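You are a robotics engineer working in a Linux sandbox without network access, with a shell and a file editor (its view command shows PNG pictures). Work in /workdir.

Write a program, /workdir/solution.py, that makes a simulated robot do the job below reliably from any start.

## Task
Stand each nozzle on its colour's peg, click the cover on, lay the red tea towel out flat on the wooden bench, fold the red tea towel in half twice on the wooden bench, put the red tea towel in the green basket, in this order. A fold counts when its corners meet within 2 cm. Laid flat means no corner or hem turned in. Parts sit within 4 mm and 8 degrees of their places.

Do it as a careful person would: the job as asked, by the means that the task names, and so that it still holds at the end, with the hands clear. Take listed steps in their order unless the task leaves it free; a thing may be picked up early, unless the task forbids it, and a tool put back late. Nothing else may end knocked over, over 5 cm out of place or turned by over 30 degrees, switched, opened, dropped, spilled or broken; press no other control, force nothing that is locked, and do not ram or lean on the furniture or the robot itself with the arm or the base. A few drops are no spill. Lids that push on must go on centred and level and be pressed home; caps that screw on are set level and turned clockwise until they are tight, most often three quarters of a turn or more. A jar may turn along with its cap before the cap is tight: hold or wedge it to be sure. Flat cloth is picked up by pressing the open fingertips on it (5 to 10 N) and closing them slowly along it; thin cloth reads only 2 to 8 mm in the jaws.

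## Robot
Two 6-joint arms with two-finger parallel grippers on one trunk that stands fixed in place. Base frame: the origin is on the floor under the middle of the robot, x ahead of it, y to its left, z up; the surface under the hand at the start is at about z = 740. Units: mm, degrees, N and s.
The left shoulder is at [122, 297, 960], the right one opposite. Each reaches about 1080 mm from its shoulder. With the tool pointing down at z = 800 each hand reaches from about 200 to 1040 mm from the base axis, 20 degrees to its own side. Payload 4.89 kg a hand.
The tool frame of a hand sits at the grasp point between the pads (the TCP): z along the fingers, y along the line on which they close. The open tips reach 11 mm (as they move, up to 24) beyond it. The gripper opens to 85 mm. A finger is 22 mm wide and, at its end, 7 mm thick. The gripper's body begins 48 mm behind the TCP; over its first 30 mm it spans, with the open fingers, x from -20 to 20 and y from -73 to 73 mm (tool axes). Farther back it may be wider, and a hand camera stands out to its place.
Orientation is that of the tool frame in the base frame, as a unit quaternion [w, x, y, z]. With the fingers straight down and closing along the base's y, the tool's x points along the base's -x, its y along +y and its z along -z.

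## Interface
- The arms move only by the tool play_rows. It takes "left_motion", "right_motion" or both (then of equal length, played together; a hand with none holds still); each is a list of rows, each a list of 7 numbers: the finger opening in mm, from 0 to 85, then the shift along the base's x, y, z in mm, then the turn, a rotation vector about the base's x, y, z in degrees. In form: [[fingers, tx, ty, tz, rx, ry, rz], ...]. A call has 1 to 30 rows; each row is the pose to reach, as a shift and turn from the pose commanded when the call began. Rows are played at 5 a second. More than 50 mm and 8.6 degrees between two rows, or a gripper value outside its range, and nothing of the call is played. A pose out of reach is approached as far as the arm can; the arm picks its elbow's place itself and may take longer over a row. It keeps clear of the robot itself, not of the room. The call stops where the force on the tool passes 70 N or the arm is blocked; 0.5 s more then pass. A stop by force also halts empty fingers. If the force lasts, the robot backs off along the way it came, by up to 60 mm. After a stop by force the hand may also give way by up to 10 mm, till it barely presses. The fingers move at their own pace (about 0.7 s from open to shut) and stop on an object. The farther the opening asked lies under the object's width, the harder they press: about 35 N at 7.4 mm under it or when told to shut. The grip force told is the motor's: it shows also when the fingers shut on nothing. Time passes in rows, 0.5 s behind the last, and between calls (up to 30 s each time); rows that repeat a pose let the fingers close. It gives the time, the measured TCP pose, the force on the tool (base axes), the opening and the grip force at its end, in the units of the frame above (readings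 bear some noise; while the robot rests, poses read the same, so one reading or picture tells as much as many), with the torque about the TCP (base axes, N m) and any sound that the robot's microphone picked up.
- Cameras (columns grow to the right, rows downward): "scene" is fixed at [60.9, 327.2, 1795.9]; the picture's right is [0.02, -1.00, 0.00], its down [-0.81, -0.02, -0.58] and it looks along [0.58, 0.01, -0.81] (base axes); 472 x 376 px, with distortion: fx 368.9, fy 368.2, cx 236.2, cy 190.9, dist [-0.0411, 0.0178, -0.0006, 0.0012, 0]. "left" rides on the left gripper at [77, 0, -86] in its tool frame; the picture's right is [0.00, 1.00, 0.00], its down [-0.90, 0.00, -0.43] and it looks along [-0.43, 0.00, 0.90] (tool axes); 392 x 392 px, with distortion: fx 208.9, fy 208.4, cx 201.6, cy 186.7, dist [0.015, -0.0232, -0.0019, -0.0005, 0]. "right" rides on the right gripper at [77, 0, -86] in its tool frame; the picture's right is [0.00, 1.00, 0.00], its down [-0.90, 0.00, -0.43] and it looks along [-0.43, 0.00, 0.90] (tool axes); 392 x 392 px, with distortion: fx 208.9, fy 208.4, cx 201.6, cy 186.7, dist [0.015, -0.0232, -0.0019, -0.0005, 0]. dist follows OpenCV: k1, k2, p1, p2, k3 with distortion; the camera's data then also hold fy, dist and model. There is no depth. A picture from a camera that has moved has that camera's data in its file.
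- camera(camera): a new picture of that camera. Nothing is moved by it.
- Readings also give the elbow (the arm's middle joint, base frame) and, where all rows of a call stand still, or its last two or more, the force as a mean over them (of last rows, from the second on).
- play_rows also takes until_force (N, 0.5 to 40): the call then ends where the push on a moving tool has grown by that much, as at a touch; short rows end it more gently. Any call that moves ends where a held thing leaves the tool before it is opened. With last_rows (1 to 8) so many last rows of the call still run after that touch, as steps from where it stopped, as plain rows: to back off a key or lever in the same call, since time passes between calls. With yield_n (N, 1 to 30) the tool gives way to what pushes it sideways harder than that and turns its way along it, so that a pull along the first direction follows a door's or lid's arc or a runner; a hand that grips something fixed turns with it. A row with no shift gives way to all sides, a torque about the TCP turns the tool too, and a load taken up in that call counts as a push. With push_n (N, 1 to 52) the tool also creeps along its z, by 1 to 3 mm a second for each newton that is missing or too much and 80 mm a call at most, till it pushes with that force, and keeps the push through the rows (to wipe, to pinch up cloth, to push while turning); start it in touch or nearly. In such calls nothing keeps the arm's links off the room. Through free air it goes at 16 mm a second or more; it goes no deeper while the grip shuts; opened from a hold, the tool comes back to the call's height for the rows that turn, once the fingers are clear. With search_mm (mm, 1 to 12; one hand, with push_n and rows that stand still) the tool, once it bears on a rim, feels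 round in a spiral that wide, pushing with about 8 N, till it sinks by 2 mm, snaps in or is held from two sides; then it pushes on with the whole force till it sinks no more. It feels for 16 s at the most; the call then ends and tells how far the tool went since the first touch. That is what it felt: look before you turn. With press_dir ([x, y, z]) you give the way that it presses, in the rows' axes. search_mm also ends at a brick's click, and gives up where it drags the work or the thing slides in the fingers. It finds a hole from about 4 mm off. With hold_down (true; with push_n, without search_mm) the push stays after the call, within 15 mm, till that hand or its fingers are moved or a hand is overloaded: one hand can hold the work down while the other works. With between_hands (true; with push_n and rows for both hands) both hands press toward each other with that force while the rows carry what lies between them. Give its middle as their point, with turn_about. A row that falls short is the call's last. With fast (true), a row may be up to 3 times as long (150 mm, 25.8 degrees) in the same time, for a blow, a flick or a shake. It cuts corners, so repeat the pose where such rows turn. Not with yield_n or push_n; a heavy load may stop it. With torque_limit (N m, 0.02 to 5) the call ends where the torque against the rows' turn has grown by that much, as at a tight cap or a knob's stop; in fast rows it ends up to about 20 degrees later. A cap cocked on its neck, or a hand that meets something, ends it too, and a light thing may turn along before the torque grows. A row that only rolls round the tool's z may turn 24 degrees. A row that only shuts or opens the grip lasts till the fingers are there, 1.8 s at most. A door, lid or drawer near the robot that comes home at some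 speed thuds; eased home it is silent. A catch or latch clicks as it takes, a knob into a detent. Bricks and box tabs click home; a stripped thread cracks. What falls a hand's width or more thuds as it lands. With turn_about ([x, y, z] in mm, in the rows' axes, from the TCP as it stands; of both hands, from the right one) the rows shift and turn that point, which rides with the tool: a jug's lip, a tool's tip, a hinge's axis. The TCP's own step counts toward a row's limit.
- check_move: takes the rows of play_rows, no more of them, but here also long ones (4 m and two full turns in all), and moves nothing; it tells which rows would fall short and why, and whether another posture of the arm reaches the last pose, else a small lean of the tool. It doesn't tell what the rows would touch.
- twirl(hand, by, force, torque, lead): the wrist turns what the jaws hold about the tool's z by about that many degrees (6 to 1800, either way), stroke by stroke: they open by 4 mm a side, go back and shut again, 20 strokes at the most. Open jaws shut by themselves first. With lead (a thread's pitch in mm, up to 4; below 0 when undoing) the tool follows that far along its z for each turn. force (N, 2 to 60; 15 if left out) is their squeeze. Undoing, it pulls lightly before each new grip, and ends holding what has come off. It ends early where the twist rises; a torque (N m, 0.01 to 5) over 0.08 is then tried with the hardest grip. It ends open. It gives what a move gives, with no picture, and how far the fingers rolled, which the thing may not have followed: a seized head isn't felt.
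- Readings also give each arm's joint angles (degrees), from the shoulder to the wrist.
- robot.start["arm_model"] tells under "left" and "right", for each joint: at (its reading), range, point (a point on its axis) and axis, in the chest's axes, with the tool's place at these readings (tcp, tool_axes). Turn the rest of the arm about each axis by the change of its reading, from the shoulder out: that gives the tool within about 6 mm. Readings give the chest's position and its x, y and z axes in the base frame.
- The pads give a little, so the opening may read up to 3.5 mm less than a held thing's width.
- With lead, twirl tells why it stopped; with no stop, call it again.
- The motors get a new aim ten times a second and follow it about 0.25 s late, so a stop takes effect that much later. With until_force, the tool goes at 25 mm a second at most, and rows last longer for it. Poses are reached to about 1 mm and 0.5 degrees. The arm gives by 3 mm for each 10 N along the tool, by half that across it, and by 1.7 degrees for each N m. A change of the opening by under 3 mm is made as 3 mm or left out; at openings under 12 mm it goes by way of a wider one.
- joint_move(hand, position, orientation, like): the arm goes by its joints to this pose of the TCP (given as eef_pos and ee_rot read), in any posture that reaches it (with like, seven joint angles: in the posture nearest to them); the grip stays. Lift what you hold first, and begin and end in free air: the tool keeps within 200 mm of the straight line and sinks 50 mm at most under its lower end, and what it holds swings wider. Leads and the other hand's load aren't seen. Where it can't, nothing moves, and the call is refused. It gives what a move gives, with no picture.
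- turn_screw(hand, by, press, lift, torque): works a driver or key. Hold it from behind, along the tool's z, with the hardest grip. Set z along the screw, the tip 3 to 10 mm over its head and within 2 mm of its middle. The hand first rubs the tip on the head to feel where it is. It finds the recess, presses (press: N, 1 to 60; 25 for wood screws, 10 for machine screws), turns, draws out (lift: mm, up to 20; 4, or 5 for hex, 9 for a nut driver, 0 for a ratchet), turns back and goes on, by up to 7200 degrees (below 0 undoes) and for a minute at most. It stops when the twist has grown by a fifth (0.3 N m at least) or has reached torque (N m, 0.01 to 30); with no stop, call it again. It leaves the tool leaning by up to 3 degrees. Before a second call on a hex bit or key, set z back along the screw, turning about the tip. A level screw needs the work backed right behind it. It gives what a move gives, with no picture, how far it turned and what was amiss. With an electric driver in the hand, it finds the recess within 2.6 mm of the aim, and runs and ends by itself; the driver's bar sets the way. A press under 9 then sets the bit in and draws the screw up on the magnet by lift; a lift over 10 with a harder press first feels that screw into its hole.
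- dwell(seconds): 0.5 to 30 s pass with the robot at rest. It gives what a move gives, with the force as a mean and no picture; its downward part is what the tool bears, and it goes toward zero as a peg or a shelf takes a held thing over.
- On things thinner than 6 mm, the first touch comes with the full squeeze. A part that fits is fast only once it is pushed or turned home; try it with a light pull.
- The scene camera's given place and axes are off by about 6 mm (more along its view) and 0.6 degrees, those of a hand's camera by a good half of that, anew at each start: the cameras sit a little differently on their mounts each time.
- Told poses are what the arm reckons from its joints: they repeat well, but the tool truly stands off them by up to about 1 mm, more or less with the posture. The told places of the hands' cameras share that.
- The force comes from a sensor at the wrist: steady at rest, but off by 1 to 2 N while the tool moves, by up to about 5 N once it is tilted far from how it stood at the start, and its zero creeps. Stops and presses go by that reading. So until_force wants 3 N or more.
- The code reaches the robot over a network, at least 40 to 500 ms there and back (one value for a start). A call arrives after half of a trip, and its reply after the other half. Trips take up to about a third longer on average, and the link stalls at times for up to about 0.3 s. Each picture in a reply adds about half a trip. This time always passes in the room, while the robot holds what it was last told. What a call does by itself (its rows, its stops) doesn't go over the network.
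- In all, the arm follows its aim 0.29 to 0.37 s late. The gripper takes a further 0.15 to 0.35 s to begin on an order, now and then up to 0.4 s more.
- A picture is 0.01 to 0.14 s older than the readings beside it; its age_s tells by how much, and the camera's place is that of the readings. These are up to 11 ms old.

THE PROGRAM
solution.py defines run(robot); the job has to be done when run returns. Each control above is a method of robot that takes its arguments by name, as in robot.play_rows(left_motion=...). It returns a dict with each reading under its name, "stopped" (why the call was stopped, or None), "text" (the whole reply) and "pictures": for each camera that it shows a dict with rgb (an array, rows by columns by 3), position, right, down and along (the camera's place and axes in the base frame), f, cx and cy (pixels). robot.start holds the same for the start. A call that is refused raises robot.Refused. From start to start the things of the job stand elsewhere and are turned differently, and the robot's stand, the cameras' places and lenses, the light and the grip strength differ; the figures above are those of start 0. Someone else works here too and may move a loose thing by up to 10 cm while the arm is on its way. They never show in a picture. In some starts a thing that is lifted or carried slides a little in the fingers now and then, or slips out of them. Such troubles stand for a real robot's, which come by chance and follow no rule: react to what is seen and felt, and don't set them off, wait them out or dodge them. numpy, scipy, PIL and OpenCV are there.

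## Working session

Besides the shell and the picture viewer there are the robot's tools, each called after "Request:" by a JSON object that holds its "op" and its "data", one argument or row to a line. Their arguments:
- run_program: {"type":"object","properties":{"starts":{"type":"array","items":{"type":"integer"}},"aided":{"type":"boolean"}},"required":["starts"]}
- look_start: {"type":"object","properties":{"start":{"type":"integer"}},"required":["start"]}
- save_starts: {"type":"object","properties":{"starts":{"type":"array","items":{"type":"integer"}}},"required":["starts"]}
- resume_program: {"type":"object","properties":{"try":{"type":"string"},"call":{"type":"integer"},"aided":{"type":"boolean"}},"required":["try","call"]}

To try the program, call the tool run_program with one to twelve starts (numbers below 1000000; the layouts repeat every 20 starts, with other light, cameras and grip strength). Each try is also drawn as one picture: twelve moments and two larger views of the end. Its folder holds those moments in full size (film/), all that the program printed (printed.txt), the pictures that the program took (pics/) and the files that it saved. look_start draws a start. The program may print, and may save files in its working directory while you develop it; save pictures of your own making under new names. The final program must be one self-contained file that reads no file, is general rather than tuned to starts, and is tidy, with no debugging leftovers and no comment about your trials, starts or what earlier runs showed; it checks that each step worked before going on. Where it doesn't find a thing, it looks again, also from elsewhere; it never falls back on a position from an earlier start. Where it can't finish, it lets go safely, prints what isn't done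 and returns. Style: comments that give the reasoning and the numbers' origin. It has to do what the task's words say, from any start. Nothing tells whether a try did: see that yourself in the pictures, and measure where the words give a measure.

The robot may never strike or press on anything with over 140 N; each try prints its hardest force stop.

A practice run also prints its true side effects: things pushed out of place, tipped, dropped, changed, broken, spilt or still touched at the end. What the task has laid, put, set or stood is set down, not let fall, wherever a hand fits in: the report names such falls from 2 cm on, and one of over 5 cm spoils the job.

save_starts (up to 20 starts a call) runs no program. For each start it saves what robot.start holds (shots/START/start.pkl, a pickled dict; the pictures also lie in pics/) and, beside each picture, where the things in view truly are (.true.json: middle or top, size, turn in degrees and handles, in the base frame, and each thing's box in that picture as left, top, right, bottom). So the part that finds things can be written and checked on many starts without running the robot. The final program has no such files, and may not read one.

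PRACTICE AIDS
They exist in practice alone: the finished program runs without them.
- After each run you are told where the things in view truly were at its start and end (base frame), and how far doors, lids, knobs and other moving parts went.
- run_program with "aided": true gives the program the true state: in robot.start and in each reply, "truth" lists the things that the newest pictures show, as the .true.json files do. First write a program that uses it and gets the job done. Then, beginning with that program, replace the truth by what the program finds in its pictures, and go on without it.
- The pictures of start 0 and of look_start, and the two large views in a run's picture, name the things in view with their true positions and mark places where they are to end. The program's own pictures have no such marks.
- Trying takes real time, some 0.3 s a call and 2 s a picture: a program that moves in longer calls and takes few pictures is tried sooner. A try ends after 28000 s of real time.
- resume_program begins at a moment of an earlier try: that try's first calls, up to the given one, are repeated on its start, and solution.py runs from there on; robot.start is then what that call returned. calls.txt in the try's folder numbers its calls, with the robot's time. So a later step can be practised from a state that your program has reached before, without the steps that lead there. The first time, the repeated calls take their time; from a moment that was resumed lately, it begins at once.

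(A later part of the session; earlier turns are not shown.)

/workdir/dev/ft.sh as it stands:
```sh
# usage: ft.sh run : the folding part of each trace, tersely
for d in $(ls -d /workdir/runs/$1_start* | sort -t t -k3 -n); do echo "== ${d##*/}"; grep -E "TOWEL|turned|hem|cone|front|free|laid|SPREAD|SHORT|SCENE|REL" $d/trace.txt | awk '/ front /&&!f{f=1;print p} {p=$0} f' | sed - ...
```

Request:
{"op": "run_program", "data": {
  "starts": [0,1,2,3,5,9,11,13,16,19],
  "aided": true
}}

```text
start 0: the program ran to its end; ended at 346 s after 139 calls; force stops 0; side effects: none; picture: runs/056_start0/film.png
truly, at the start (base frame, mm): red piping nozzle middle [477.0, 197.0, 766.0], turned -135.0 degrees; orange piping nozzle middle [368.0, 222.0, 766.0], turned -135.0 degrees; yellow piping nozzle middle [544.0, 130.0, 766.0], turned -135.0 degrees; green piping nozzle middle [410.0, 264.0, 766.0], turned -135.0 degrees; blue piping nozzle middle [502.0, 88.0, 766.0], turned -135.0 degrees; purple piping nozzle middle [435.0, 155.0, 766.0], turned -135.0 degrees; case cover middle [504.0, 334.0, 784.0], turned -135.0 degrees; red tea towel middle [741.0, 460.0, 759.0], its own corners [[838.0, 461.0, 741.0], [822.0, 387.0, 741.0], [622.0, 502.0, 741.0], [749.0, 606.0, 741.0]], 26% lying open; wooden bench top [890.0, 327.0, 740.0], turned -135.0 degrees; towel basket top [979.0, 673.0, 744.0], turned -162.0 degrees; nozzle leaflet middle [830.0, -63.0, 873.0], turned -139.0 degrees; nozzle tray middle [511.0, 231.0, 746.0], turned -135.0 degrees; nozzle case middle [614.0, 224.0, 765.0], turned -135.0 degrees
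truly, at the end (base frame, mm): red piping nozzle middle [477.0, 197.0, 766.0], turned -135.0 degrees; orange piping nozzle middle [368.0, 222.0, 766.0], turned -135.0 degrees; yellow piping nozzle middle [544.0, 130.0, 766.0], turned -135.0 degrees; green piping nozzle middle [410.0, 264.0, 766.0], turned -135.0 degrees; blue piping nozzle middle [502.0, 88.0, 766.0], turned -135.0 degrees; purple piping nozzle middle [435.0, 155.0, 766.0], turned -135.0 degrees; case cover middle [504.0, 334.0, 784.0], turned -135.0 degrees; red tea towel middle [961.0, 671.0, 749.0], its own corners [[857.0, 745.0, 745.0], [858.0, 745.0, 747.0], [870.0, 744.0, 749.0], [895.0, 731.0, 760.0]], 24% lying open; wooden bench top [890.0, 327.0, 740.0], turned -135.0 degrees; towel basket top [980.0, 673.0, 744.0], turned -162.0 degrees; green basket middle [980.0, 673.0, 760.0], turned -162.0 degrees
truly, parts that move: door lever turns from 0 (shut) to 40 (open) degrees: -0 at the start, -0 to -0 on the way, -0 at the end

start 1: the program ran to its end; ended at 294 s after 122 calls; force stops 0; side effects: none; picture: runs/056_start1/film.png
truly, at the start (base frame, mm): red piping nozzle middle [548.0, 127.0, 766.0], turned -135.0 degrees; orange piping nozzle middle [438.0, 151.0, 766.0], turned -135.0 degrees; yellow piping nozzle middle [615.0, 59.0, 766.0], turned -135.0 degrees; green piping nozzle middle [481.0, 194.0, 766.0], turned -135.0 degrees; blue piping nozzle middle [573.0, 17.0, 766.0], turned -135.0 degrees; purple piping nozzle middle [506.0, 84.0, 766.0], turned -135.0 degrees; case cover middle [575.0, 264.0, 784.0], turned -135.0 degrees; red tea towel middle [812.0, 389.0, 759.0], its own corners [[909.0, 390.0, 741.0], [893.0, 317.0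, 741.0], [693.0, 431.0, 741.0], [820.0, 535.0, 741.0]], 26% lying open; wooden bench top [960.0, 256.0, 740.0], turned -135.0 degrees; towel basket top [1059.0, 611.0, 744.0], turned -147.0 degrees; nozzle case middle [685.0, 153.0, 765.0], turned -135.0 degrees; nozzle tray middle [582.0, 161.0, 746.0], turned -135.0 degrees
truly, at the end (base frame, mm): red piping nozzle middle [548.0, 127.0, 766.0], turned -135.0 degrees; orange piping nozzle middle [438.0, 151.0, 766.0], turned -135.0 degrees; yellow piping nozzle middle [615.0, 59.0, 766.0], turned -135.0 degrees; green piping nozzle middle [481.0, 194.0, 766.0], turned -135.0 degrees; blue piping nozzle middle [573.0, 17.0, 766.0], turned -135.0 degrees; purple piping nozzle middle [506.0, 84.0, 766.0], turned -135.0 degrees; case cover middle [575.0, 264.0, 784.0], turned -135.0 degrees; red tea towel middle [1046.0, 611.0, 749.0], its own corners [[923.0, 653.0, 746.0], [928.0, 657.0, 747.0], [932.0, 658.0, 749.0], [933.0, 647.0, 759.0]], 26% lying open; wooden bench top [960.0, 256.0, 740.0], turned -135.0 degrees; towel basket top [1059.0, 611.0, 744.0], turned -147.0 degrees; green basket middle [1059.0, 611.0, 760.0], turned -147.0 degrees

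start 2: the program ran to its end; ended at 376 s after 151 calls; force stops 0; side effects: none; picture: runs/056_start2/film.png
truly, at the start (base frame, mm): red piping nozzle middle [477.0, 339.0, 766.0], turned -135.0 degrees; orange piping nozzle middle [368.0, 363.0, 766.0], turned -135.0 degrees; yellow piping nozzle middle [544.0, 272.0, 766.0], turned -135.0 degrees; green piping nozzle middle [410.0, 406.0, 766.0], turned -135.0 degrees; blue piping nozzle middle [502.0, 229.0, 766.0], turned -135.0 degrees; purple piping nozzle middle [435.0, 296.0, 766.0], turned -135.0 degrees; case cover middle [504.0, 476.0, 784.0], turned -135.0 degrees; red tea towel middle [741.0, 601.0, 759.0], its own corners [[838.0, 602.0, 741.0], [822.0, 529.0, 741.0], [622.0, 643.0, 741.0], [749.0, 747.0, 741.0]], 26% lying open; wooden bench top [890.0, 468.0, 740.0], turned -135.0 degrees; towel basket top [915.0, 792.0, 744.0], turned -145.0 degrees; nozzle tray middle [511.0, 373.0, 746.0], turned -135.0 degrees; nozzle case middle [614.0, 366.0, 765.0], turned -135.0 degrees; nozzle leaflet middle [868.0, 74.0, 873.0], turned -138.0 degrees
truly, at the end (base frame, mm): red piping nozzle middle [477.0, 339.0, 766.0], turned -135.0 degrees; orange piping nozzle middle [368.0, 363.0, 766.0], turned -135.0 degrees; yellow piping nozzle middle [544.0, 272.0, 766.0], turned -135.0 degrees; green piping nozzle middle [410.0, 406.0, 766.0], turned -135.0 degrees; blue piping nozzle middle [502.0, 229.0, 766.0], turned -135.0 degrees; purple piping nozzle middle [435.0, 296.0, 766.0], turned -135.0 degrees; case cover middle [504.0, 476.0, 784.0], turned -135.0 degrees; red tea towel middle [898.0, 796.0, 751.0], its own corners [[774.0, 809.0, 760.0], [791.0, 849.0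, 745.0], [782.0, 826.0, 756.0], [786.0, 823.0, 767.0]], 25% lying open; wooden bench top [890.0, 468.0, 740.0], turned -135.0 degrees; towel basket top [916.0, 791.0, 744.0], turned -145.0 degrees; green basket middle [916.0, 791.0, 760.0], turned -145.0 degrees

start 3: the program crashed; ended at 307 s after 120 calls; force stops 0; side effects: none; picture: runs/056_start3/film.png
truly, at the start (base frame, mm): red piping nozzle middle [477.0, 197.0, 766.0], turned -135.0 degrees; orange piping nozzle middle [368.0, 222.0, 766.0], turned -135.0 degrees; yellow piping nozzle middle [544.0, 130.0, 766.0], turned -135.0 degrees; green piping nozzle middle [410.0, 264.0, 766.0], turned -135.0 degrees; blue piping nozzle middle [502.0, 88.0, 766.0], turned -135.0 degrees; purple piping nozzle middle [435.0, 155.0, 766.0], turned -135.0 degrees; case cover middle [504.0, 334.0, 784.0], turned -135.0 degrees; red tea towel middle [741.0, 460.0, 759.0], its own corners [[838.0, 461.0, 741.0], [822.0, 387.0, 741.0], [622.0, 502.0, 741.0], [749.0, 606.0, 741.0]], 26% lying open; wooden bench top [890.0, 327.0, 740.0], turned -135.0 degrees; towel basket top [1032.0, 706.0, 744.0], turned -139.0 degrees; nozzle leaflet middle [855.0, -64.0, 873.0], turned -138.0 degrees; nozzle case middle [614.0, 224.0, 765.0], turned -135.0 degrees; nozzle tray middle [511.0, 231.0, 746.0], turned -135.0 degrees
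truly, at the end (base frame, mm): red piping nozzle middle [477.0, 197.0, 766.0], turned -135.0 degrees; orange piping nozzle middle [368.0, 222.0, 766.0], turned -135.0 degrees; yellow piping nozzle middle [544.0, 130.0, 766.0], turned -135.0 degrees; green piping nozzle middle [410.0, 264.0, 766.0], turned -135.0 degrees; blue piping nozzle middle [502.0, 88.0, 766.0], turned -135.0 degrees; purple piping nozzle middle [435.0, 155.0, 766.0], turned -135.0 degrees; case cover middle [504.0, 334.0, 784.0], turned -135.0 degrees; red tea towel middle [624.0, 513.0, 745.0], its own corners [[502.0, 530.0, 732.0], [505.0, 533.0, 737.0], [504.0, 540.0, 737.0], [502.0, 532.0, 750.0]], 25% lying open; wooden bench top [890.0, 327.0, 740.0], turned -135.0 degrees; towel basket top [1032.0, 706.0, 744.0], turned -139.0 degrees; nozzle tray middle [511.0, 231.0, 746.0], turned -135.0 degrees; nozzle case middle [614.0, 224.0, 765.0], turned -135.0 degrees
Traceback (most recent call last):
  File "solution.py", line 1416, in run
    finish(bench, fold_twice(bench, towel), pushed)
    ~~~~~~^^^^^^^^^^^^^^^^^^^^^^^^^^^^^^^^^^^^^^^^^
  File "solution.py", line 1405, in finish
    into_basket(bench, front, basket)
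    ~~~~~~~~~~~^^^^^^^^^^^^^^^^^^^^^^
  File "solution.py", line 1307, in into_basket
    lift = [bench.tips(start + [0, inward], height, pitch, tilt, skew - tilt)
                       ~~~~~~^~~~~~~~~~~~~
TypeError: unsupported operand type(s) for +: 'NoneType' and 'list'

start 5: the program ran to its end; ended at 309 s after 127 calls; force stops 0; side effects: none; picture: runs/056_start5/film.png
truly, at the start (base frame, mm): red piping nozzle middle [513.0, 91.0, 766.0], turned -135.0 degrees; orange piping nozzle middle [403.0, 116.0, 766.0], turned -135.0 degrees; yellow piping nozzle middle [580.0, 24.0, 766.0], turned -135.0 degrees; green piping nozzle middle [445.0, 158.0, 766.0], turned -135.0 degrees; blue piping nozzle middle [537.0, -18.0, 766.0], turned -135.0 degrees; purple piping nozzle middle [470.0, 49.0, 766.0], turned -135.0 degrees; case cover middle [540.0, 228.0, 784.0], turned -135.0 degrees; red tea towel middle [777.0, 354.0, 759.0], its own corners [[874.0, 355.0, 741.0], [857.0, 281.0, 741.0], [657.0, 396.0, 741.0], [785.0, 500.0, 741.0]], 26% lying open; wooden bench top [925.0, 221.0, 740.0], turned -135.0 degrees; towel basket top [989.0, 544.0, 744.0], turned -133.0 degrees; nozzle case middle [650.0, 118.0, 765.0], turned -135.0 degrees; nozzle tray middle [547.0, 125.0, 746.0], turned -135.0 degrees; nozzle leaflet middle [896.0, -212.0, 873.0], turned -135.0 degrees
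truly, at the end (base frame, mm): red piping nozzle middle [513.0, 91.0, 766.0], turned -135.0 degrees; orange piping nozzle middle [403.0, 116.0, 766.0], turned -135.0 degrees; yellow piping nozzle middle [580.0, 24.0, 766.0], turned -135.0 degrees; green piping nozzle middle [445.0, 158.0, 766.0], turned -135.0 degrees; blue piping nozzle middle [537.0, -18.0, 766.0], turned -135.0 degrees; purple piping nozzle middle [470.0, 49.0, 766.0], turned -135.0 degrees; case cover middle [540.0, 228.0, 784.0], turned -135.0 degrees; red tea towel middle [978.0, 548.0, 753.0], its own corners [[867.0, 579.0, 745.0], [860.0, 549.0, 749.0], [866.0, 546.0, 766.0], [863.0, 547.0, 784.0]], 24% lying open; wooden bench top [925.0, 221.0, 740.0], turned -135.0 degrees; towel basket top [989.0, 544.0, 744.0], turned -133.0 degrees; green basket middle [989.0, 544.0, 760.0], turned -133.0 degrees

start 9: the program ran to its end; ended at 292 s after 132 calls; force stops 0; side effects: none; picture: runs/056_start9/film.png
truly, at the start (base frame, mm): red piping nozzle middle [477.0, 197.0, 766.0], turned -135.0 degrees; orange piping nozzle middle [368.0, 222.0, 766.0], turned -135.0 degrees; yellow piping nozzle middle [544.0, 130.0, 766.0], turned -135.0 degrees; green piping nozzle middle [410.0, 264.0, 766.0], turned -135.0 degrees; blue piping nozzle middle [502.0, 88.0, 766.0], turned -135.0 degrees; purple piping nozzle middle [435.0, 155.0, 766.0], turned -135.0 degrees; case cover middle [504.0, 334.0, 784.0], turned -135.0 degrees; red tea towel middle [741.0, 460.0, 759.0], its own corners [[838.0, 461.0, 741.0], [822.0, 387.0, 741.0], [622.0, 502.0, 741.0], [749.0, 606.0, 741.0]], 26% lying open; wooden bench top [890.0, 327.0, 740.0], turned -135.0 degrees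; towel basket top [987.0, 697.0, 744.0], turned -111.0 degrees; nozzle leaflet middle [840.0, -81.0, 873.0], turned -138.0 degrees; nozzle case middle [614.0, 224.0, 765.0], turned -135.0 degrees; nozzle tray middle [511.0, 231.0, 746.0], turned -135.0 degrees
truly, at the end (base frame, mm): red piping nozzle middle [477.0, 197.0, 766.0], turned -135.0 degrees; orange piping nozzle middle [368.0, 222.0, 766.0], turned -135.0 degrees; yellow piping nozzle middle [544.0, 130.0, 766.0], turned -135.0 degrees; green piping nozzle middle [410.0, 264.0, 766.0], turned -135.0 degrees; blue piping nozzle middle [502.0, 88.0, 766.0], turned -135.0 degrees; purple piping nozzle middle [435.0, 155.0, 766.0], turned -135.0 degrees; case cover middle [504.0, 334.0, 784.0], turned -135.0 degrees; red tea towel middle [978.0, 689.0, 749.0], its own corners [[864.0, 640.0, 745.0], [863.0, 652.0, 746.0], [876.0, 646.0, 748.0], [871.0, 642.0, 772.0]], 26% lying open; wooden bench top [890.0, 327.0, 740.0], turned -135.0 degrees; towel basket top [987.0, 697.0, 744.0], turned -111.0 degrees

start 11: the program ran to its end; ended at 310 s after 139 calls; force stops 0; side effects: none; picture: runs/056_start11/film.png
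truly, at the start (base frame, mm): red piping nozzle middle [583.0, 233.0, 766.0], turned -135.0 degrees; orange piping nozzle middle [474.0, 257.0, 766.0], turned -135.0 degrees; yellow piping nozzle middle [651.0, 165.0, 766.0], turned -135.0 degrees; green piping nozzle middle [516.0, 300.0, 766.0], turned -135.0 degrees; blue piping nozzle middle [608.0, 123.0, 766.0], turned -135.0 degrees; purple piping nozzle middle [541.0, 190.0, 766.0], turned -135.0 degrees; case cover middle [610.0, 370.0, 784.0], turned -135.0 degrees; red tea towel middle [846.0, 495.0, 759.0], its own corners [[944.0, 497.0, 741.0], [928.0, 422.0, 741.0], [731.0, 543.0, 741.0], [847.0, 643.0, 741.0]], 26% lying open; wooden bench top [996.0, 362.0, 740.0], turned -135.0 degrees; towel basket top [1039.0, 665.0, 744.0], turned -111.0 degrees; nozzle tray middle [617.0, 267.0, 746.0], turned -135.0 degrees; nozzle case middle [721.0, 260.0, 765.0], turned -135.0 degrees
truly, at the end (base frame, mm): red piping nozzle middle [583.0, 233.0, 766.0], turned -135.0 degrees; orange piping nozzle middle [474.0, 257.0, 766.0], turned -135.0 degrees; yellow piping nozzle middle [651.0, 165.0, 766.0], turned -135.0 degrees; green piping nozzle middle [516.0, 300.0, 766.0], turned -135.0 degrees; blue piping nozzle middle [608.0, 123.0, 766.0], turned -135.0 degrees; purple piping nozzle middle [541.0, 190.0, 766.0], turned -135.0 degrees; case cover middle [610.0, 370.0, 784.0], turned -135.0 degrees; red tea towel middle [1030.0, 659.0, 749.0], its own corners [[909.0, 619.0, 745.0], [910.0, 625.0, 746.0], [923.0, 620.0, 749.0], [920.0, 614.0, 756.0]], 27% lying open; wooden bench top [996.0, 362.0, 740.0], turned -135.0 degrees; towel basket top [1039.0, 664.0, 744.0], turned -111.0 degrees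; green basket middle [1039.0, 664.0, 760.0], turned -111.0 degrees

start 13: the program ran to its end; ended at 333 s after 137 calls; force stops 0; side effects: none; picture: runs/056_start13/film.png
truly, at the start (base frame, mm): red piping nozzle middle [513.0, 303.0, 766.0], turned -135.0 degrees; orange piping nozzle middle [403.0, 328.0, 766.0], turned -135.0 degrees; yellow piping nozzle middle [580.0, 236.0, 766.0], turned -135.0 degrees; green piping nozzle middle [445.0, 371.0, 766.0], turned -135.0 degrees; blue piping nozzle middle [537.0, 194.0, 766.0], turned -135.0 degrees; purple piping nozzle middle [470.0, 261.0, 766.0], turned -135.0 degrees; case cover middle [540.0, 441.0, 784.0], turned -135.0 degrees; red tea towel middle [777.0, 566.0, 759.0], its own corners [[874.0, 567.0, 741.0], [857.0, 493.0, 741.0], [657.0, 608.0, 741.0], [785.0, 712.0, 741.0]], 26% lying open; wooden bench top [925.0, 433.0, 740.0], turned -135.0 degrees; towel basket top [1006.0, 792.0, 744.0], turned -139.0 degrees; nozzle leaflet middle [853.0, 34.0, 873.0], turned -138.0 degrees; nozzle tray middle [547.0, 337.0, 746.0], turned -135.0 degrees; nozzle case middle [650.0, 330.0, 765.0], turned -135.0 degrees
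truly, at the end (base frame, mm): red piping nozzle middle [513.0, 303.0, 766.0], turned -135.0 degrees; orange piping nozzle middle [403.0, 328.0, 766.0], turned -135.0 degrees; yellow piping nozzle middle [580.0, 236.0, 766.0], turned -135.0 degrees; green piping nozzle middle [445.0, 371.0, 766.0], turned -135.0 degrees; blue piping nozzle middle [537.0, 194.0, 766.0], turned -135.0 degrees; purple piping nozzle middle [470.0, 261.0, 766.0], turned -135.0 degrees; case cover middle [540.0, 441.0, 784.0], turned -135.0 degrees; red tea towel middle [1001.0, 798.0, 752.0], its own corners [[867.0, 823.0, 745.0], [906.0, 870.0, 745.0], [897.0, 856.0, 748.0], [887.0, 848.0, 752.0]], 27% lying open; wooden bench top [925.0, 433.0, 740.0], turned -135.0 degrees; towel basket top [1006.0, 792.0, 744.0], turned -139.0 degrees; green basket middle [1006.0, 792.0, 760.0], turned -139.0 degrees

start 16: the program ran to its end; ended at 331 s after 144 calls; force stops 0; side effects: none; picture: runs/056_start16/film.png
truly, at the start (base frame, mm): red piping nozzle middle [548.0, 268.0, 766.0], turned -135.0 degrees; orange piping nozzle middle [438.0, 293.0, 766.0], turned -135.0 degrees; yellow piping nozzle middle [615.0, 201.0, 766.0], turned -135.0 degrees; green piping nozzle middle [481.0, 335.0, 766.0], turned -135.0 degrees; blue piping nozzle middle [573.0, 158.0, 766.0], turned -135.0 degrees; purple piping nozzle middle [506.0, 226.0, 766.0], turned -135.0 degrees; case cover middle [575.0, 405.0, 784.0], turned -135.0 degrees; red tea towel middle [812.0, 530.0, 759.0], its own corners [[909.0, 532.0, 741.0], [893.0, 458.0, 741.0], [693.0, 573.0, 741.0], [820.0, 677.0, 741.0]], 26% lying open; wooden bench top [960.0, 397.0, 740.0], turned -135.0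 degrees; towel basket top [1008.0, 721.0, 744.0], turned -119.0 degrees; nozzle leaflet middle [919.0, 23.0, 873.0], turned -136.0 degrees; nozzle tray middle [582.0, 302.0, 746.0], turned -135.0 degrees
truly, at the end (base frame, mm): red piping nozzle middle [548.0, 268.0, 766.0], turned -135.0 degrees; orange piping nozzle middle [438.0, 293.0, 766.0], turned -135.0 degrees; yellow piping nozzle middle [615.0, 201.0, 766.0], turned -135.0 degrees; green piping nozzle middle [481.0, 335.0, 766.0], turned -135.0 degrees; blue piping nozzle middle [573.0, 158.0, 766.0], turned -135.0 degrees; purple piping nozzle middle [506.0, 226.0, 766.0], turned -135.0 degrees; case cover middle [575.0, 405.0, 784.0], turned -135.0 degrees; red tea towel middle [1006.0, 712.0, 750.0], its own corners [[887.0, 689.0, 745.0], [888.0, 685.0, 746.0], [885.0, 704.0, 754.0], [883.0, 689.0, 762.0]], 26% lying open; wooden bench top [960.0, 397.0, 740.0], turned -135.0 degrees; towel basket top [1010.0, 720.0, 744.0], turned -119.0 degrees; green basket middle [1010.0, 720.0, 760.0], turned -119.0 degrees

start 19: the program ran to its end; ended at 493 s after 212 calls; force stops 0; side effects: none; picture: runs/056_start19/film.png
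truly, at the start (base frame, mm): red piping nozzle middle [548.0, 127.0, 766.0], turned -135.0 degrees; orange piping nozzle middle [438.0, 151.0, 766.0], turned -135.0 degrees; yellow piping nozzle middle [615.0, 59.0, 766.0], turned -135.0 degrees; green piping nozzle middle [481.0, 194.0, 766.0], turned -135.0 degrees; blue piping nozzle middle [573.0, 17.0, 766.0], turned -135.0 degrees; purple piping nozzle middle [506.0, 84.0, 766.0], turned -135.0 degrees; case cover middle [575.0, 264.0, 784.0], turned -135.0 degrees; red tea towel middle [812.0, 389.0, 759.0], its own corners [[909.0, 390.0, 741.0], [893.0, 317.0, 741.0], [693.0, 431.0, 741.0], [820.0, 535.0, 741.0]], 26% lying open; wooden bench top [960.0, 256.0, 740.0], turned -135.0 degrees; towel basket top [970.0, 573.0, 744.0], turned -129.0 degrees; nozzle leaflet middle [905.0, -156.0, 873.0], turned -140.0 degrees; nozzle tray middle [582.0, 161.0, 746.0], turned -135.0 degrees; nozzle case middle [685.0, 153.0, 765.0], turned -135.0 degrees
truly, at the end (base frame, mm): red piping nozzle middle [548.0, 127.0, 766.0], turned -135.0 degrees; orange piping nozzle middle [438.0, 151.0, 766.0], turned -135.0 degrees; yellow piping nozzle middle [615.0, 59.0, 766.0], turned -135.0 degrees; green piping nozzle middle [481.0, 194.0, 766.0], turned -135.0 degrees; blue piping nozzle middle [573.0, 17.0, 766.0], turned -135.0 degrees; purple piping nozzle middle [506.0, 84.0, 766.0], turned -135.0 degrees; case cover middle [575.0, 264.0, 784.0], turned -135.0 degrees; red tea towel middle [953.0, 577.0, 748.0], its own corners [[824.0, 571.0, 745.0], [826.0, 573.0, 747.0], [830.0, 574.0, 750.0], [835.0, 566.0, 758.0]], 26% lying open; wooden bench top [960.0, 256.0, 740.0], turned -135.0 degrees; towel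 basket top [970.0, 572.0, 744.0], turned -130.0 degrees; green basket middle [970.0, 572.0, 760.0], turned -130.0 degrees
```

```bash
cd /workdir; sh dev/ft.sh 056 "SCENE|laid|finish|draw_in|overhang|hem [-0-9]|TOWEL|front|REL hang|held" 140
```

```text
== 056_start0
turned 4 [20. 14.] [-165.8 -16. ] [ 5. 57.1] [-3.6 5.3] True 2.80
cone [-106.2 402.8] [ 9.1 56.6] [-126.5 -30.5] 4.97
cone [-102.8 411.6] [ 9.4 56.5] [-125.5 -21.6] 3.15
hem skew 9.48 9.48 17.75
REL drawn [[-77,-419,-10],[-76,-416,-8],[-49,4,14],[-15,0,-5]]
free end [-126.6 0. ] [ 3.2 57.2] 130.95 5.05
SPREAD folded 30 37 [[-128,5,1],[-127,7,3],[-123,7,5],[-103,21,24]] 0.23 39
SPREAD slid 35 42 [[-115,-24,-8],[-113,-24,-3],[-108,-26,4],[-87,-3,15]] 0.23 39
SPREAD END 40 43 [[-39,-138,5],[-38,-137,7],[-30,-128,9],[-22,-102,20]] 0.24 35
== 056_start1
turned 4 [20. 15.] [-159.1 -18.5] [ 4. 57.2] [2.1 4.3] True 1.90
cone [-114.9 404.4] [ 6.8 56.9] [-117.7 -29.3] 2.30
cone [-112.3 414.4] [ 7.1 56.9] [-117.3 -19.3] -0.84
hem skew 7.15 7.15 15.95
REL drawn [[-83,-405,-11],[-77,-403,-9],[-44,17,13],[-46,23,7]]
free end [-135.3 0. ] [ 4.9 57.1] 138.54 17.67
SPREAD folded 11 18 [[-134,17,1],[-127,19,3],[-128,19,4],[-137,25,17]] 0.26 26
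SPREAD slid 10 17 [[-120,-25,-9],[-114,-24,-5],[-110,-26,-5],[-120,-24,8]] 0.26 19
SPREAD END 12 17 [[-67,-127,6],[-61,-126,7],[-57,-124,9],[-65,-115,19]] 0.26 25
== 056_start2
turned 4 [20. 14.] [-162.6 -18.2] [ 4.7 57.1] [-0.1 2.6] True 1.70
cone [-109.1 406.2] [ 8.2 56.7] [-122.6 -27.4] 3.74
cone [-106.2 413.6] [ 8.6 56.7] [-122.1 -19.9] 0.98
hem skew 8.59 8.59 16.29
REL drawn [[-105,-394,-11],[-64,-415,-11],[-45,6,12],[-36,24,11]]
free end [-159.6 0. ] [10.2 56.4] 154.35 17.13
SPREAD folded 48 48 [[-158,29,1],[-115,7,1],[-142,17,6],[-140,20,16]] 0.26 36
SPREAD slid 48 48 [[-132,-21,-9],[-85,-31,-15],[-112,-33,1],[-113,-30,12]] 0.26 34
SPREAD END 43 46 [[-87,-113,20],[-46,-129,5],[-69,-119,16],[-68,-114,27]] 0.25 35
== 056_start3
turned 4 [20. 16.] [-155.6 -18.3] [ 3.5 57.2] [1.8 3.5] True 2.00
cone [-116.3 404.2] [ 6. 57.] [-112.7 -29.6] 1.74
cone [-113.4 414.1] [ 6.3 56.9] [-112.3 -19.7] -1.48
hem skew 6.34 6.34 16.47
REL drawn [[-81,-402,-11],[-76,-402,-9],[-47,9,18],[-46,21,10]]
free end [-132. 0.] [ 4.3 57.1] 137.23 22.01
SPREAD folded 9 14 [[-132,21,1],[-128,21,3],[-124,17,4],[-129,23,15]] 0.26 37
SPREAD slid 10 18 [[-126,-21,-8],[-122,-21,-3],[-118,-27,-3],[-125,-22,10]] 0.25 26
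SHORT take_hem None [-44.6 46.3 4.7] [-77.5,55.9,0.0,147.2,184.5,14.1,-26.1] elbow: [-52.1,-446.9,1369.0] left joints allow a turn about the
== 056_start5
turned -4 [20. 12.9] [-159.5 -19.1] [ 4.4 57.1] [ 2.1 -0.6] True 1.90
cone [-113.3 410.2] [ 7.1 56.9] [-117.7 -23.5] 2.56
cone [-111.8 415. ] [ 7.2 56.9] [-117. -18.7] 1.35
hem skew -0.83 7.17 16.59
REL drawn [[-79,-401,-11],[-72,-401,-9],[-48,7,13],[-43,23,10]]
free end [-129.5 0. ] [ 3.7 57.2] 142.35 17.72
SPREAD folded 11 28 [[-130,22,1],[-123,23,3],[-120,27,8],[-126,27,28]] 0.25 29
SPREAD slid 13 34 [[-122,-16,-7],[-116,-15,-3],[-110,-12,0],[-116,-14,26]] 0.25 26
SPREAD END 33 51 [[-63,-111,5],[-89,-95,9],[-87,-89,26],[-88,-92,44]] 0.24 44
== 056_start9
turned 4 [20. 15.7] [-159.7 -16.6] [ 6.3 57. ] [3.3 2.3] True 2.00
cone [-97.8 406.1] [ 9.6 56.5] [-121.9 -27. ] 6.44
cone [-94.6 412.1] [ 9.9 56.4] [-120.5 -20.9] 3.61
hem skew 9.90 9.90 17.00
REL drawn [[-108,-381,-11],[-97,-386,-10],[-40,-9,10],[-28,23,22]]
free end [-163.7 0. ] [ 9.7 56.5] 144.45 31.43
SPREAD folded 25 26 [[-160,39,1],[-149,33,3],[-149,50,4],[-150,25,11]] 0.25 31
SPREAD slid 23 26 [[-128,-12,1],[-116,-16,2],[-119,1,4],[-118,-22,16]] 0.25 33
SPREAD END 14 29 [[-128,-48,5],[-120,-57,6],[-115,-43,8],[-121,-44,32]] 0.26 32
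== 056_start11
turned 4 [20. 16.] [-161.3 -19.4] [ 4.7 57.1] [1.6 3.4] True 2.00
cone [-115. 401.] [ 6.9 56.9] [-118.4 -32.7] 2.24
cone [-113. 411.3] [ 7. 56.9] [-116.9 -22.5] -0.88
hem skew 7.00 7.00 19.13
REL drawn [[-80,-401,-11],[-74,-399,-9],[-42,-2,16],[-44,21,12]]
free end [-129.7 0. ] [ 3.8 57.2] 137.88 21.63
SPREAD folded 12 19 [[-131,20,1],[-126,21,3],[-124,30,5],[-131,28,18]] 0.26 26
SPREAD slid 11 19 [[-120,-27,-8],[-113,-26,-4],[-116,-19,3],[-123,-22,10]] 0.26 28
SPREAD END 15 18 [[-124,-63,5],[-119,-66,6],[-114,-54,9],[-120,-52,16]] 0.27 32
== 056_start13
turned 4 [20. 15.1] [-155.8 -15.2] [ 4.7 57.1] [4.8 2.9] True 1.60
cone [-98. 408.2] [ 9.5 56.5] [-120.8 -25. ] 7.49
cone [-96.1 412.1] [ 9.5 56.5] [-119.5 -21.1] 5.39
hem skew 9.57 9.57 17.23
REL drawn [[-113,-391,-11],[-62,-415,-11],[-25,3,19],[-35,27,8]]
free end [-167.2 0. ] [11.2 56.2] 165.41 21.21
SPREAD folded 58 58 [[-164,30,1],[-112,6,1],[-124,18,7],[-143,20,12]] 0.28 38
SPREAD slid 58 58 [[-138,-18,-12],[-82,-30,-15],[-89,-30,-7],[-107,-34,-7]] 0.28 30
SPREAD END 61 61 [[-79,-119,5],[-18,-125,5],[-34,-121,8],[-47,-123,12]] 0.27 44
== 056_start16
turned 4 [20. 15.1] [-176.5 -16. ] [ 8.3 56.7] [-11.2 -0.5] True 1.60
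cone [-112.9 412. ] [ 8.6 56.7] [-129.1 -21.5] -0.32
hem skew 8.64 8.64 17.81
REL drawn [[-79,-403,-11],[-84,-399,-11],[-41,5,24],[-43,19,14]]
free end [-136.7 0. ] [ 4.9 57.1] 143.54 18.06
SPREAD folded 20 20 [[-130,18,1],[-135,21,1],[-121,8,1],[-128,4,10]] 0.26 33
SPREAD slid 21 21 [[-119,-9,1],[-124,-7,1],[-108,-21,-1],[-123,-23,3]] 0.26 28
SPREAD END 19 21 [[-111,-66,5],[-113,-62,6],[-102,-78,14],[-114,-68,22]] 0.26 29
== 056_start19
turned 0 [20. 13.8] [-173.1 -19.7] [ 7.1 56.9] [-4.6 1.6] True 1.60
cone [-107.3 405.2] [ 9.7 56.5] [-132.3 -27.9] 3.36
cone [-105.3 413.3] [ 9.9 56.4] [-131.9 -19.6] 1.89
hem skew 6.00 10.00 16.47
REL drawn [[-85,-410,-10],[-83,-407,-8],[-47,14,13],[-42,19,7]]
free end [-134.4 0. ] [ 4.6 57.1] 139.01 12.29
SPREAD folded 8 18 [[-136,14,2],[-134,17,4],[-129,11,13],[-130,17,19]] 0.26 27
SPREAD slid 9 17 [[-122,-22,-7],[-120,-21,-1],[-115,-27,2],[-120,-20,10]] 0.26 25
SPREAD END 12 18 [[-104,-103,5],[-101,-103,7],[-97,-101,10],[-100,-92,18]] 0.26 25
```

```bash
cd /workdir; for s in 1 3 5 11 19 16 0 2 9 13; do echo "== $s"; grep -E "TOWEL.*(far_corn|lay_flat|smooth|draw_in|doubled)|SPREAD held|turned" runs/056_start$s/trace.txt | awk '/turned/{print p; f=1} {p=$0} f' | grep -v turned | sed -e 's/seen.*//' -e 's/^\[[0-9]*\] //' -e 's/, /,/g' -e 's/TOWEL //' | cut -c1-110; done; grep -E "TOWEL" runs/056_start1/trace.txt | cut -c1-40
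```

```text
== 1
8 far_corne [[153,417],[-132,420],[-144,-14],[148,-15]] [2,1,-3,-8] 0.99 7 
SPREAD held 429 429 [[144,265,2],[-106,409,1],[-161,-17,-9],[-158,-16,18]] 0.61 32
11 doubled_h [[144,265],[-106,409],[-161,-18],[-159,-27]] [2,1,-10,10] 0.61 32 
12 doubled_h [[144,270],[-104,418],[-164,-12],[-165,-15]] [2,1,-1,14] 0.61 33 
== 3
9 far_corne [[155,415],[-133,420],[-140,-15],[151,-13]] [2,1,-4,-10] 0.99 6 
SPREAD held 430 430 [[144,267,2],[-107,410,1],[-157,-18,-11],[-154,-16,17]] 0.60 31
12 doubled_h [[144,268],[-109,407],[-157,-18],[-155,-24]] [2,1,-14,9] 0.61 31 
13 doubled_h [[144,271],[-106,417],[-161,-15],[-160,-13]] [2,1,-5,13] 0.61 32 
== 5
8 far_corne [[159,417],[-128,423],[-145,-9],[146,-15]] [2,1,-3,-1] 0.98 8 
SPREAD held 437 437 [[145,269,2],[-102,414,1],[-162,-11,-10],[-155,-20,17]] 0.62 32
11 doubled_h [[145,269],[-102,414],[-162,-11],[-161,-21]] [2,1,-11,5] 0.62 32 
12 doubled_h [[145,269],[-101,418],[-163,-11],[-162,-18]] [2,1,-5,7] 0.61 33 
== 11
9 far_corne [[154,416],[-132,418],[-144,-12],[147,-14]] [2,1,-3,-8] 0.98 7 
SPREAD held 428 428 [[142,262,2],[-106,407,1],[-162,-15,-10],[-162,-17,18]] 0.60 32
12 doubled_h [[142,262],[-108,404],[-162,-15],[-157,-29]] [2,1,-15,6] 0.60 32 
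13 doubled_h [[141,267],[-106,414],[-164,-13],[-162,-19]] [2,1,-7,13] 0.61 32 
== 19
21 far_corne [[158,418],[-134,419],[-152,-14],[142,-14]] [4,1,1,-7] 0.99 6 
SPREAD held 433 434 [[146,261,3],[-102,408,1],[-175,-16,-10],[-171,-20,17]] 0.62 29
24 doubled_h [[146,261],[-102,408],[-176,-15],[-166,-24]] [3,1,-11,9] 0.62 29 
25 doubled_h [[146,262],[-99,416],[-178,-12],[-171,-14]] [2,1,0,13] 0.62 30 
29 draw_in [[-123,28],[-122,31],[-115,26],[-118,31]] [2,4,12,19] 0.26 27 
== 16
9 far_corne [[151,417],[-141,426],[-151,-3],[142,-13]] [2,1,2,-10] 0.99 6 
SPREAD held 434 435 [[144,270,2],[-107,416,1],[-178,-10,-4],[-171,-14,19]] 0.63 32
12 doubled_h [[144,270],[-107,416],[-178,-10],[-169,-17]] [2,1,-5,12] 0.63 32 
== 0
8 far_corne [[159,416],[-126,423],[-148,-10],[116,-11]] [1,1,-4,1] 0.97 15 
SPREAD held 429 429 [[159,262,1],[-90,409,1],[-168,-13,-11],[-141,-11,17]] 0.63 34
11 doubled_h [[159,262],[-90,409],[-169,-13],[-146,-17]] [1,1,-12,6] 0.63 34 
12 doubled_h [[159,262],[-87,417],[-172,-10],[-148,-10]] [1,1,-3,9] 0.63 34 
16 draw_in [[-114,27],[-113,28],[-108,28],[-88,43]] [1,3,5,23] 0.25 39 
== 2
10 far_corne [[158,417],[-133,422],[-145,-9],[146,-12]] [1,1,0,-9] 1.00 9 
SPREAD held 431 431 [[149,265,1],[-101,409,1],[-164,-14,-9],[-161,-17,18]] 0.61 29
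13 doubled_h [[149,265],[-101,409],[-164,-14],[-155,-26]] [1,1,-10,14] 0.62 29 
14 doubled_h [[150,266],[-97,417],[-167,-10],[-161,-18]] [1,1,-2,14] 0.61 30 
18 draw_in [[-130,42],[-84,26],[-111,32],[-111,35]] [1,1,4,16] 0.27 35 
== 9
10 far_corne [[168,414],[-124,421],[-146,-12],[147,-13]] [1,1,-1,-11] 0.98 6 
SPREAD held 429 429 [[155,257,1],[-86,409,1],[-160,-14,-10],[-154,-14,17]] 0.61 31
13 doubled_h [[155,257],[-87,408],[-161,-14],[-156,-23]] [1,1,-12,4] 0.61 31 
14 doubled_h [[155,257],[-85,413],[-164,-11],[-159,-18]] [1,1,-9,6] 0.61 29 
== 13
10 far_corne [[167,418],[-123,422],[-144,-6],[149,-12]] [1,1,1,-10] 0.99 7 
SPREAD held 427 427 [[157,260,1],[-88,411,1],[-158,-9,-9],[-154,-10,17]] 0.62 33
13 doubled_h [[157,260],[-87,410],[-158,-10],[-158,-16]] [1,1,-11,6] 0.62 33 
14 doubled_h [[157,260],[-86,415],[-160,-8],[-161,-13]] [1,1,-9,7] 0.62 33 
18 draw_in [[-128,46],[-72,32],[-85,40],[-102,38]] [1,1,6,11] 0.29 37 
[25] TOWEL 0 __init__ [[123, 65], [111, 
[37] TOWEL 1 lay_flat [[60, 267], [-3, 3
[59] TOWEL 2 spread [[57, 278], [-13, 30
[77] TOWEL 3 spread [[58, 271], [-60, 27
[90] TOWEL 4 spread [[162, 395], [-30, 3
[102] TOWEL 5 spread [[150, 412], [-136,
[114] TOWEL 6 smooth [[146, 451], [-144,
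[126] TOWEL 7 far_corne [[155, 449], [-1
[138] TOWEL 8 far_corne [[153, 417], [-1
[164] TOWEL 9 turn_corn [[144, 265], [-1
[176] TOWEL 11 doubled_h [[144, 265], [-
[186] TOWEL 12 doubled_h [[144, 270], [-
[229] TOWEL 13 fold_twic [[-134, 17], [-
[243] TOWEL 14 fold_twic [[-134, 17], [-
[247] TOWEL 15 finish [[-134, 17], [-127
[259] TOWEL 16 overhang [[-120, -25], [-
```

```bash
cd /workdir; python3 dev/zoom.py 1.6 -200 30 -50 130 5 056/1/12 056/3/13 056/5/12 056/11/13 056/19/25 056/16/12 056/0/12 056/2/14 056/9/14 056/13/14
```

```text
(736, 1440, 3)
```

View /workdir/tmp/a.png

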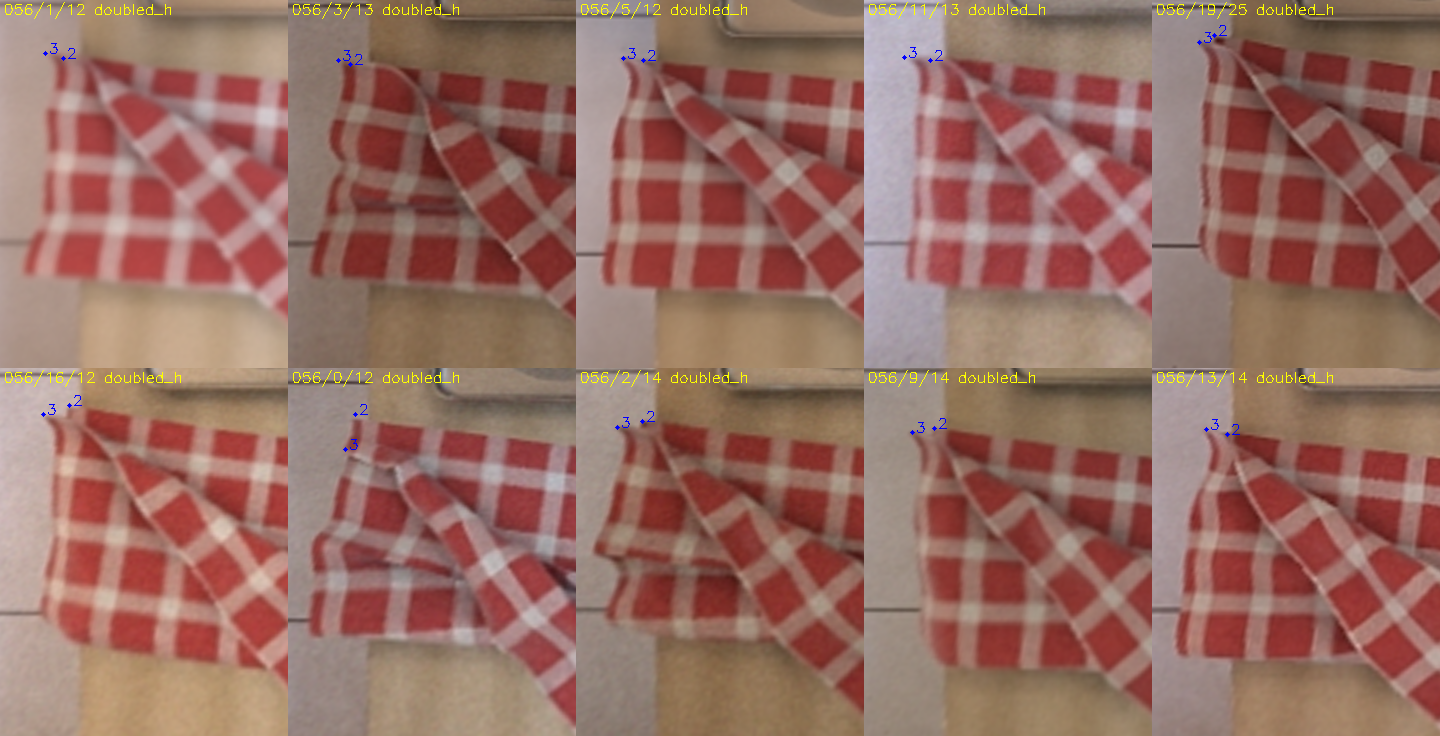

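```bash
cd /workdir; cat dev/g3.py dev/calls.py; for s in 2 9 13; do grep -E "cone|turned" runs/056_start$s/trace.txt | cut -c1-20; done; sed -n '85,112p' runs/056_start13/calls.txt | cut -c1-100
```

```text
def rel(bench, tag):
    "true corners from the fingertips, in the zone's axes"
    arm = bench.arm; T = {t['name']: t for c in ('scene', 'left') for t in arm.robot.camera(camera=c).get('truth') or []}
    w = T.get('red tea towel'); tip = arm.position + 24 * arm.axes[:, 2]
    if w:
        c = np.array(w['own_corners']) - tip; trace('REL', tag, np.c_[c[:, :2] @ bench.zone.axes.T, c[:, 2]].round().astype(int).tolist())

def hang_and_draw_in(bench, start, skew, askew, end):
    tips, lane, tilt, arm = bench.tips, end[0], hanging_tilt(STRIP), bench.arm
    side, yaw, pitch, sk = P.get('side', lane), P.get('yaw', 0), P.get('pitch', (35, 90, 90, 90)), P.get('sk', -tilt)
    lift = [tips(start + [0, 8], 30, pitch[0], 0, skew), tips(start + [P.get('s1', 0), 33], 100, pitch[1], yaw, askew)]
    lift += [tips((side, 60), 280, pitch[2], yaw, askew + sk), tips((side, 40), LENGTH + 24, pitch[3], yaw, askew + sk)]
    arm.go(*lift[:3], step=25); rel(bench, 'half')
    arm.go(*lift[3:], step=25); rel(bench, 'top')
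    arm.go(tips((lane, -50), LENGTH + 24, 90, 0, askew - tilt), step=25, rest=3); rel(bench, 'hang')
    if P.get('shake'):
        rows = [(0, *tips((lane, -50 + db), LENGTH + 24 + dz, 90, dy, askew - tilt)) for db, dz, dy in P['shake']]
        arm.play(rows + [(0, *tips((lane, -50), LENGTH + 24, 90, 0, askew - tilt))] * 8, fast=True); rel(bench, 'shaken')
    if P.get('wipe'):
        arm.go(*[tips((lane + da, b), h, 90, 0, askew - tilt) for da, b, h in [(-30, -50, 30), (-30, 20, 25), (130, 20, 25), (130, -50, 40), (0, -50, 60)]], step=20, rest=5); rel(bench, 'wiped')
    scene_shot(bench.zone, 'hang', (lane + 100, -50))
    draw = [tips((lane, inward), 40, 90, 0, askew - tilt) for inward in (-50, 20)]
    draw += [tips((lane, inward), height, 90, tilt) for inward, height in [(100, 30), (end[1] - 30, 30), (end[1], 12)]]
    if P.get('path'):
        draw = [tips((lane, b), h, 90, tilt * y, (askew - tilt) * (1 - y)) for b, h, y in P['path']] + [tips((lane, end[1]), 12, 90, tilt)]
    held = bench.arm.go(*draw, step=20, rest=5); rel(bench, 'drawn')
    return held

def run(robot):
    global HOLD
    bench, v = resumed(robot, '041'); P.update(v); HOLD = P.get('hold', HOLD)
    hold, inward = doubled_hem(bench)
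    along, square = hold[0] - hold[1] * inward[0], 90 - heading(inward)
    skew = bench.easy_skew(along, square)
    start = bench.take_hem(along, skew); rel(bench, 'held'); snap('held')
    depth = start[1] - hold[1]
    end = np.array([bench.zone.tray + 125, LENGTH - depth + 5])
    hang_and_draw_in(bench, start, skew, skew - square, end)
    carry_over(bench, end, depth)
    towel = bench.towel(); spread_now(bench.zone, 'folded'); trace('pack', towel.length, towel.width)
"usage: calls.py run pattern [nth] : the call number at which the nth matching trace line was written"
import sys,glob,re
for d in sorted(glob.glob(f'/workdir/runs/{sys.argv[1]}_start*'),key=lambda d:int(d.split('start')[-1])):
    L=[l for l in open(d+'/trace.txt') if re.search(sys.argv[2],l)]; k=int(sys.argv[3]) if len(sys.argv)>3 else 0
    if len(L)<=max(k,0): continue
    t=float(L[k][1:L[k].index(']')]); C=[l.split() for l in open(d+'/calls.txt')]
    c=[x for x in C if x[3]=='play_rows' and float(x[1])<t+0.6][-1]; print(d.split('/')[-1],c[0],c[1])
[203] turned 4 [20. 
[213] cone [-109.1  
[223] cone [-106.2  
[174] turned 4 [20. 
[183] cone [-97.8 40
[192] cone [-94.6 41
[187] turned 4 [20. 
[198] cone [-98.  40
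[208] cone [-96.1 41
85 190.6 s play_rows
86 194.0 s play_rows
87 197.6 s play_rows
88 197.8 s camera
89 201.8 s play_rows
90 203.9 s play_rows
91 204.9 s play_rows
92 207.8 s play_rows
93 208.0 s camera
94 208.5 s check_move
95 213.3 s play_rows
96 216.0 s play_rows
97 220.1 s play_rows
98 226.8 s play_rows
99 227.0 s camera
100 234.0 s play_rows
101 239.2 s play_rows
102 239.4 s camera
103 243.6 s play_rows
104 243.8 s camera
105 248.3 s play_rows
106 250.1 s play_rows
107 251.8 s play_rows
108 255.6 s play_rows
109 258.4 s play_rows
110 258.6 s camera
111 260.5 s play_rows
112 260.7 s camera
```

```bash
cd /workdir; python3 dev/calls.py 056 cone 0; python3 dev/zoom.py 0.9 -220 220 -60 460 3 056/1/12 056/9/14 056/0/8
```

```text
056_start0 82 197.4
056_start1 77 176.5
056_start2 94 213.1
056_start3 82 205.4
056_start5 80 186.6
056_start9 87 183.1
056_start11 87 187.4
056_start13 87 197.6
056_start16 87 191.4
056_start19 154 343.6
(396, 1404, 3)
```

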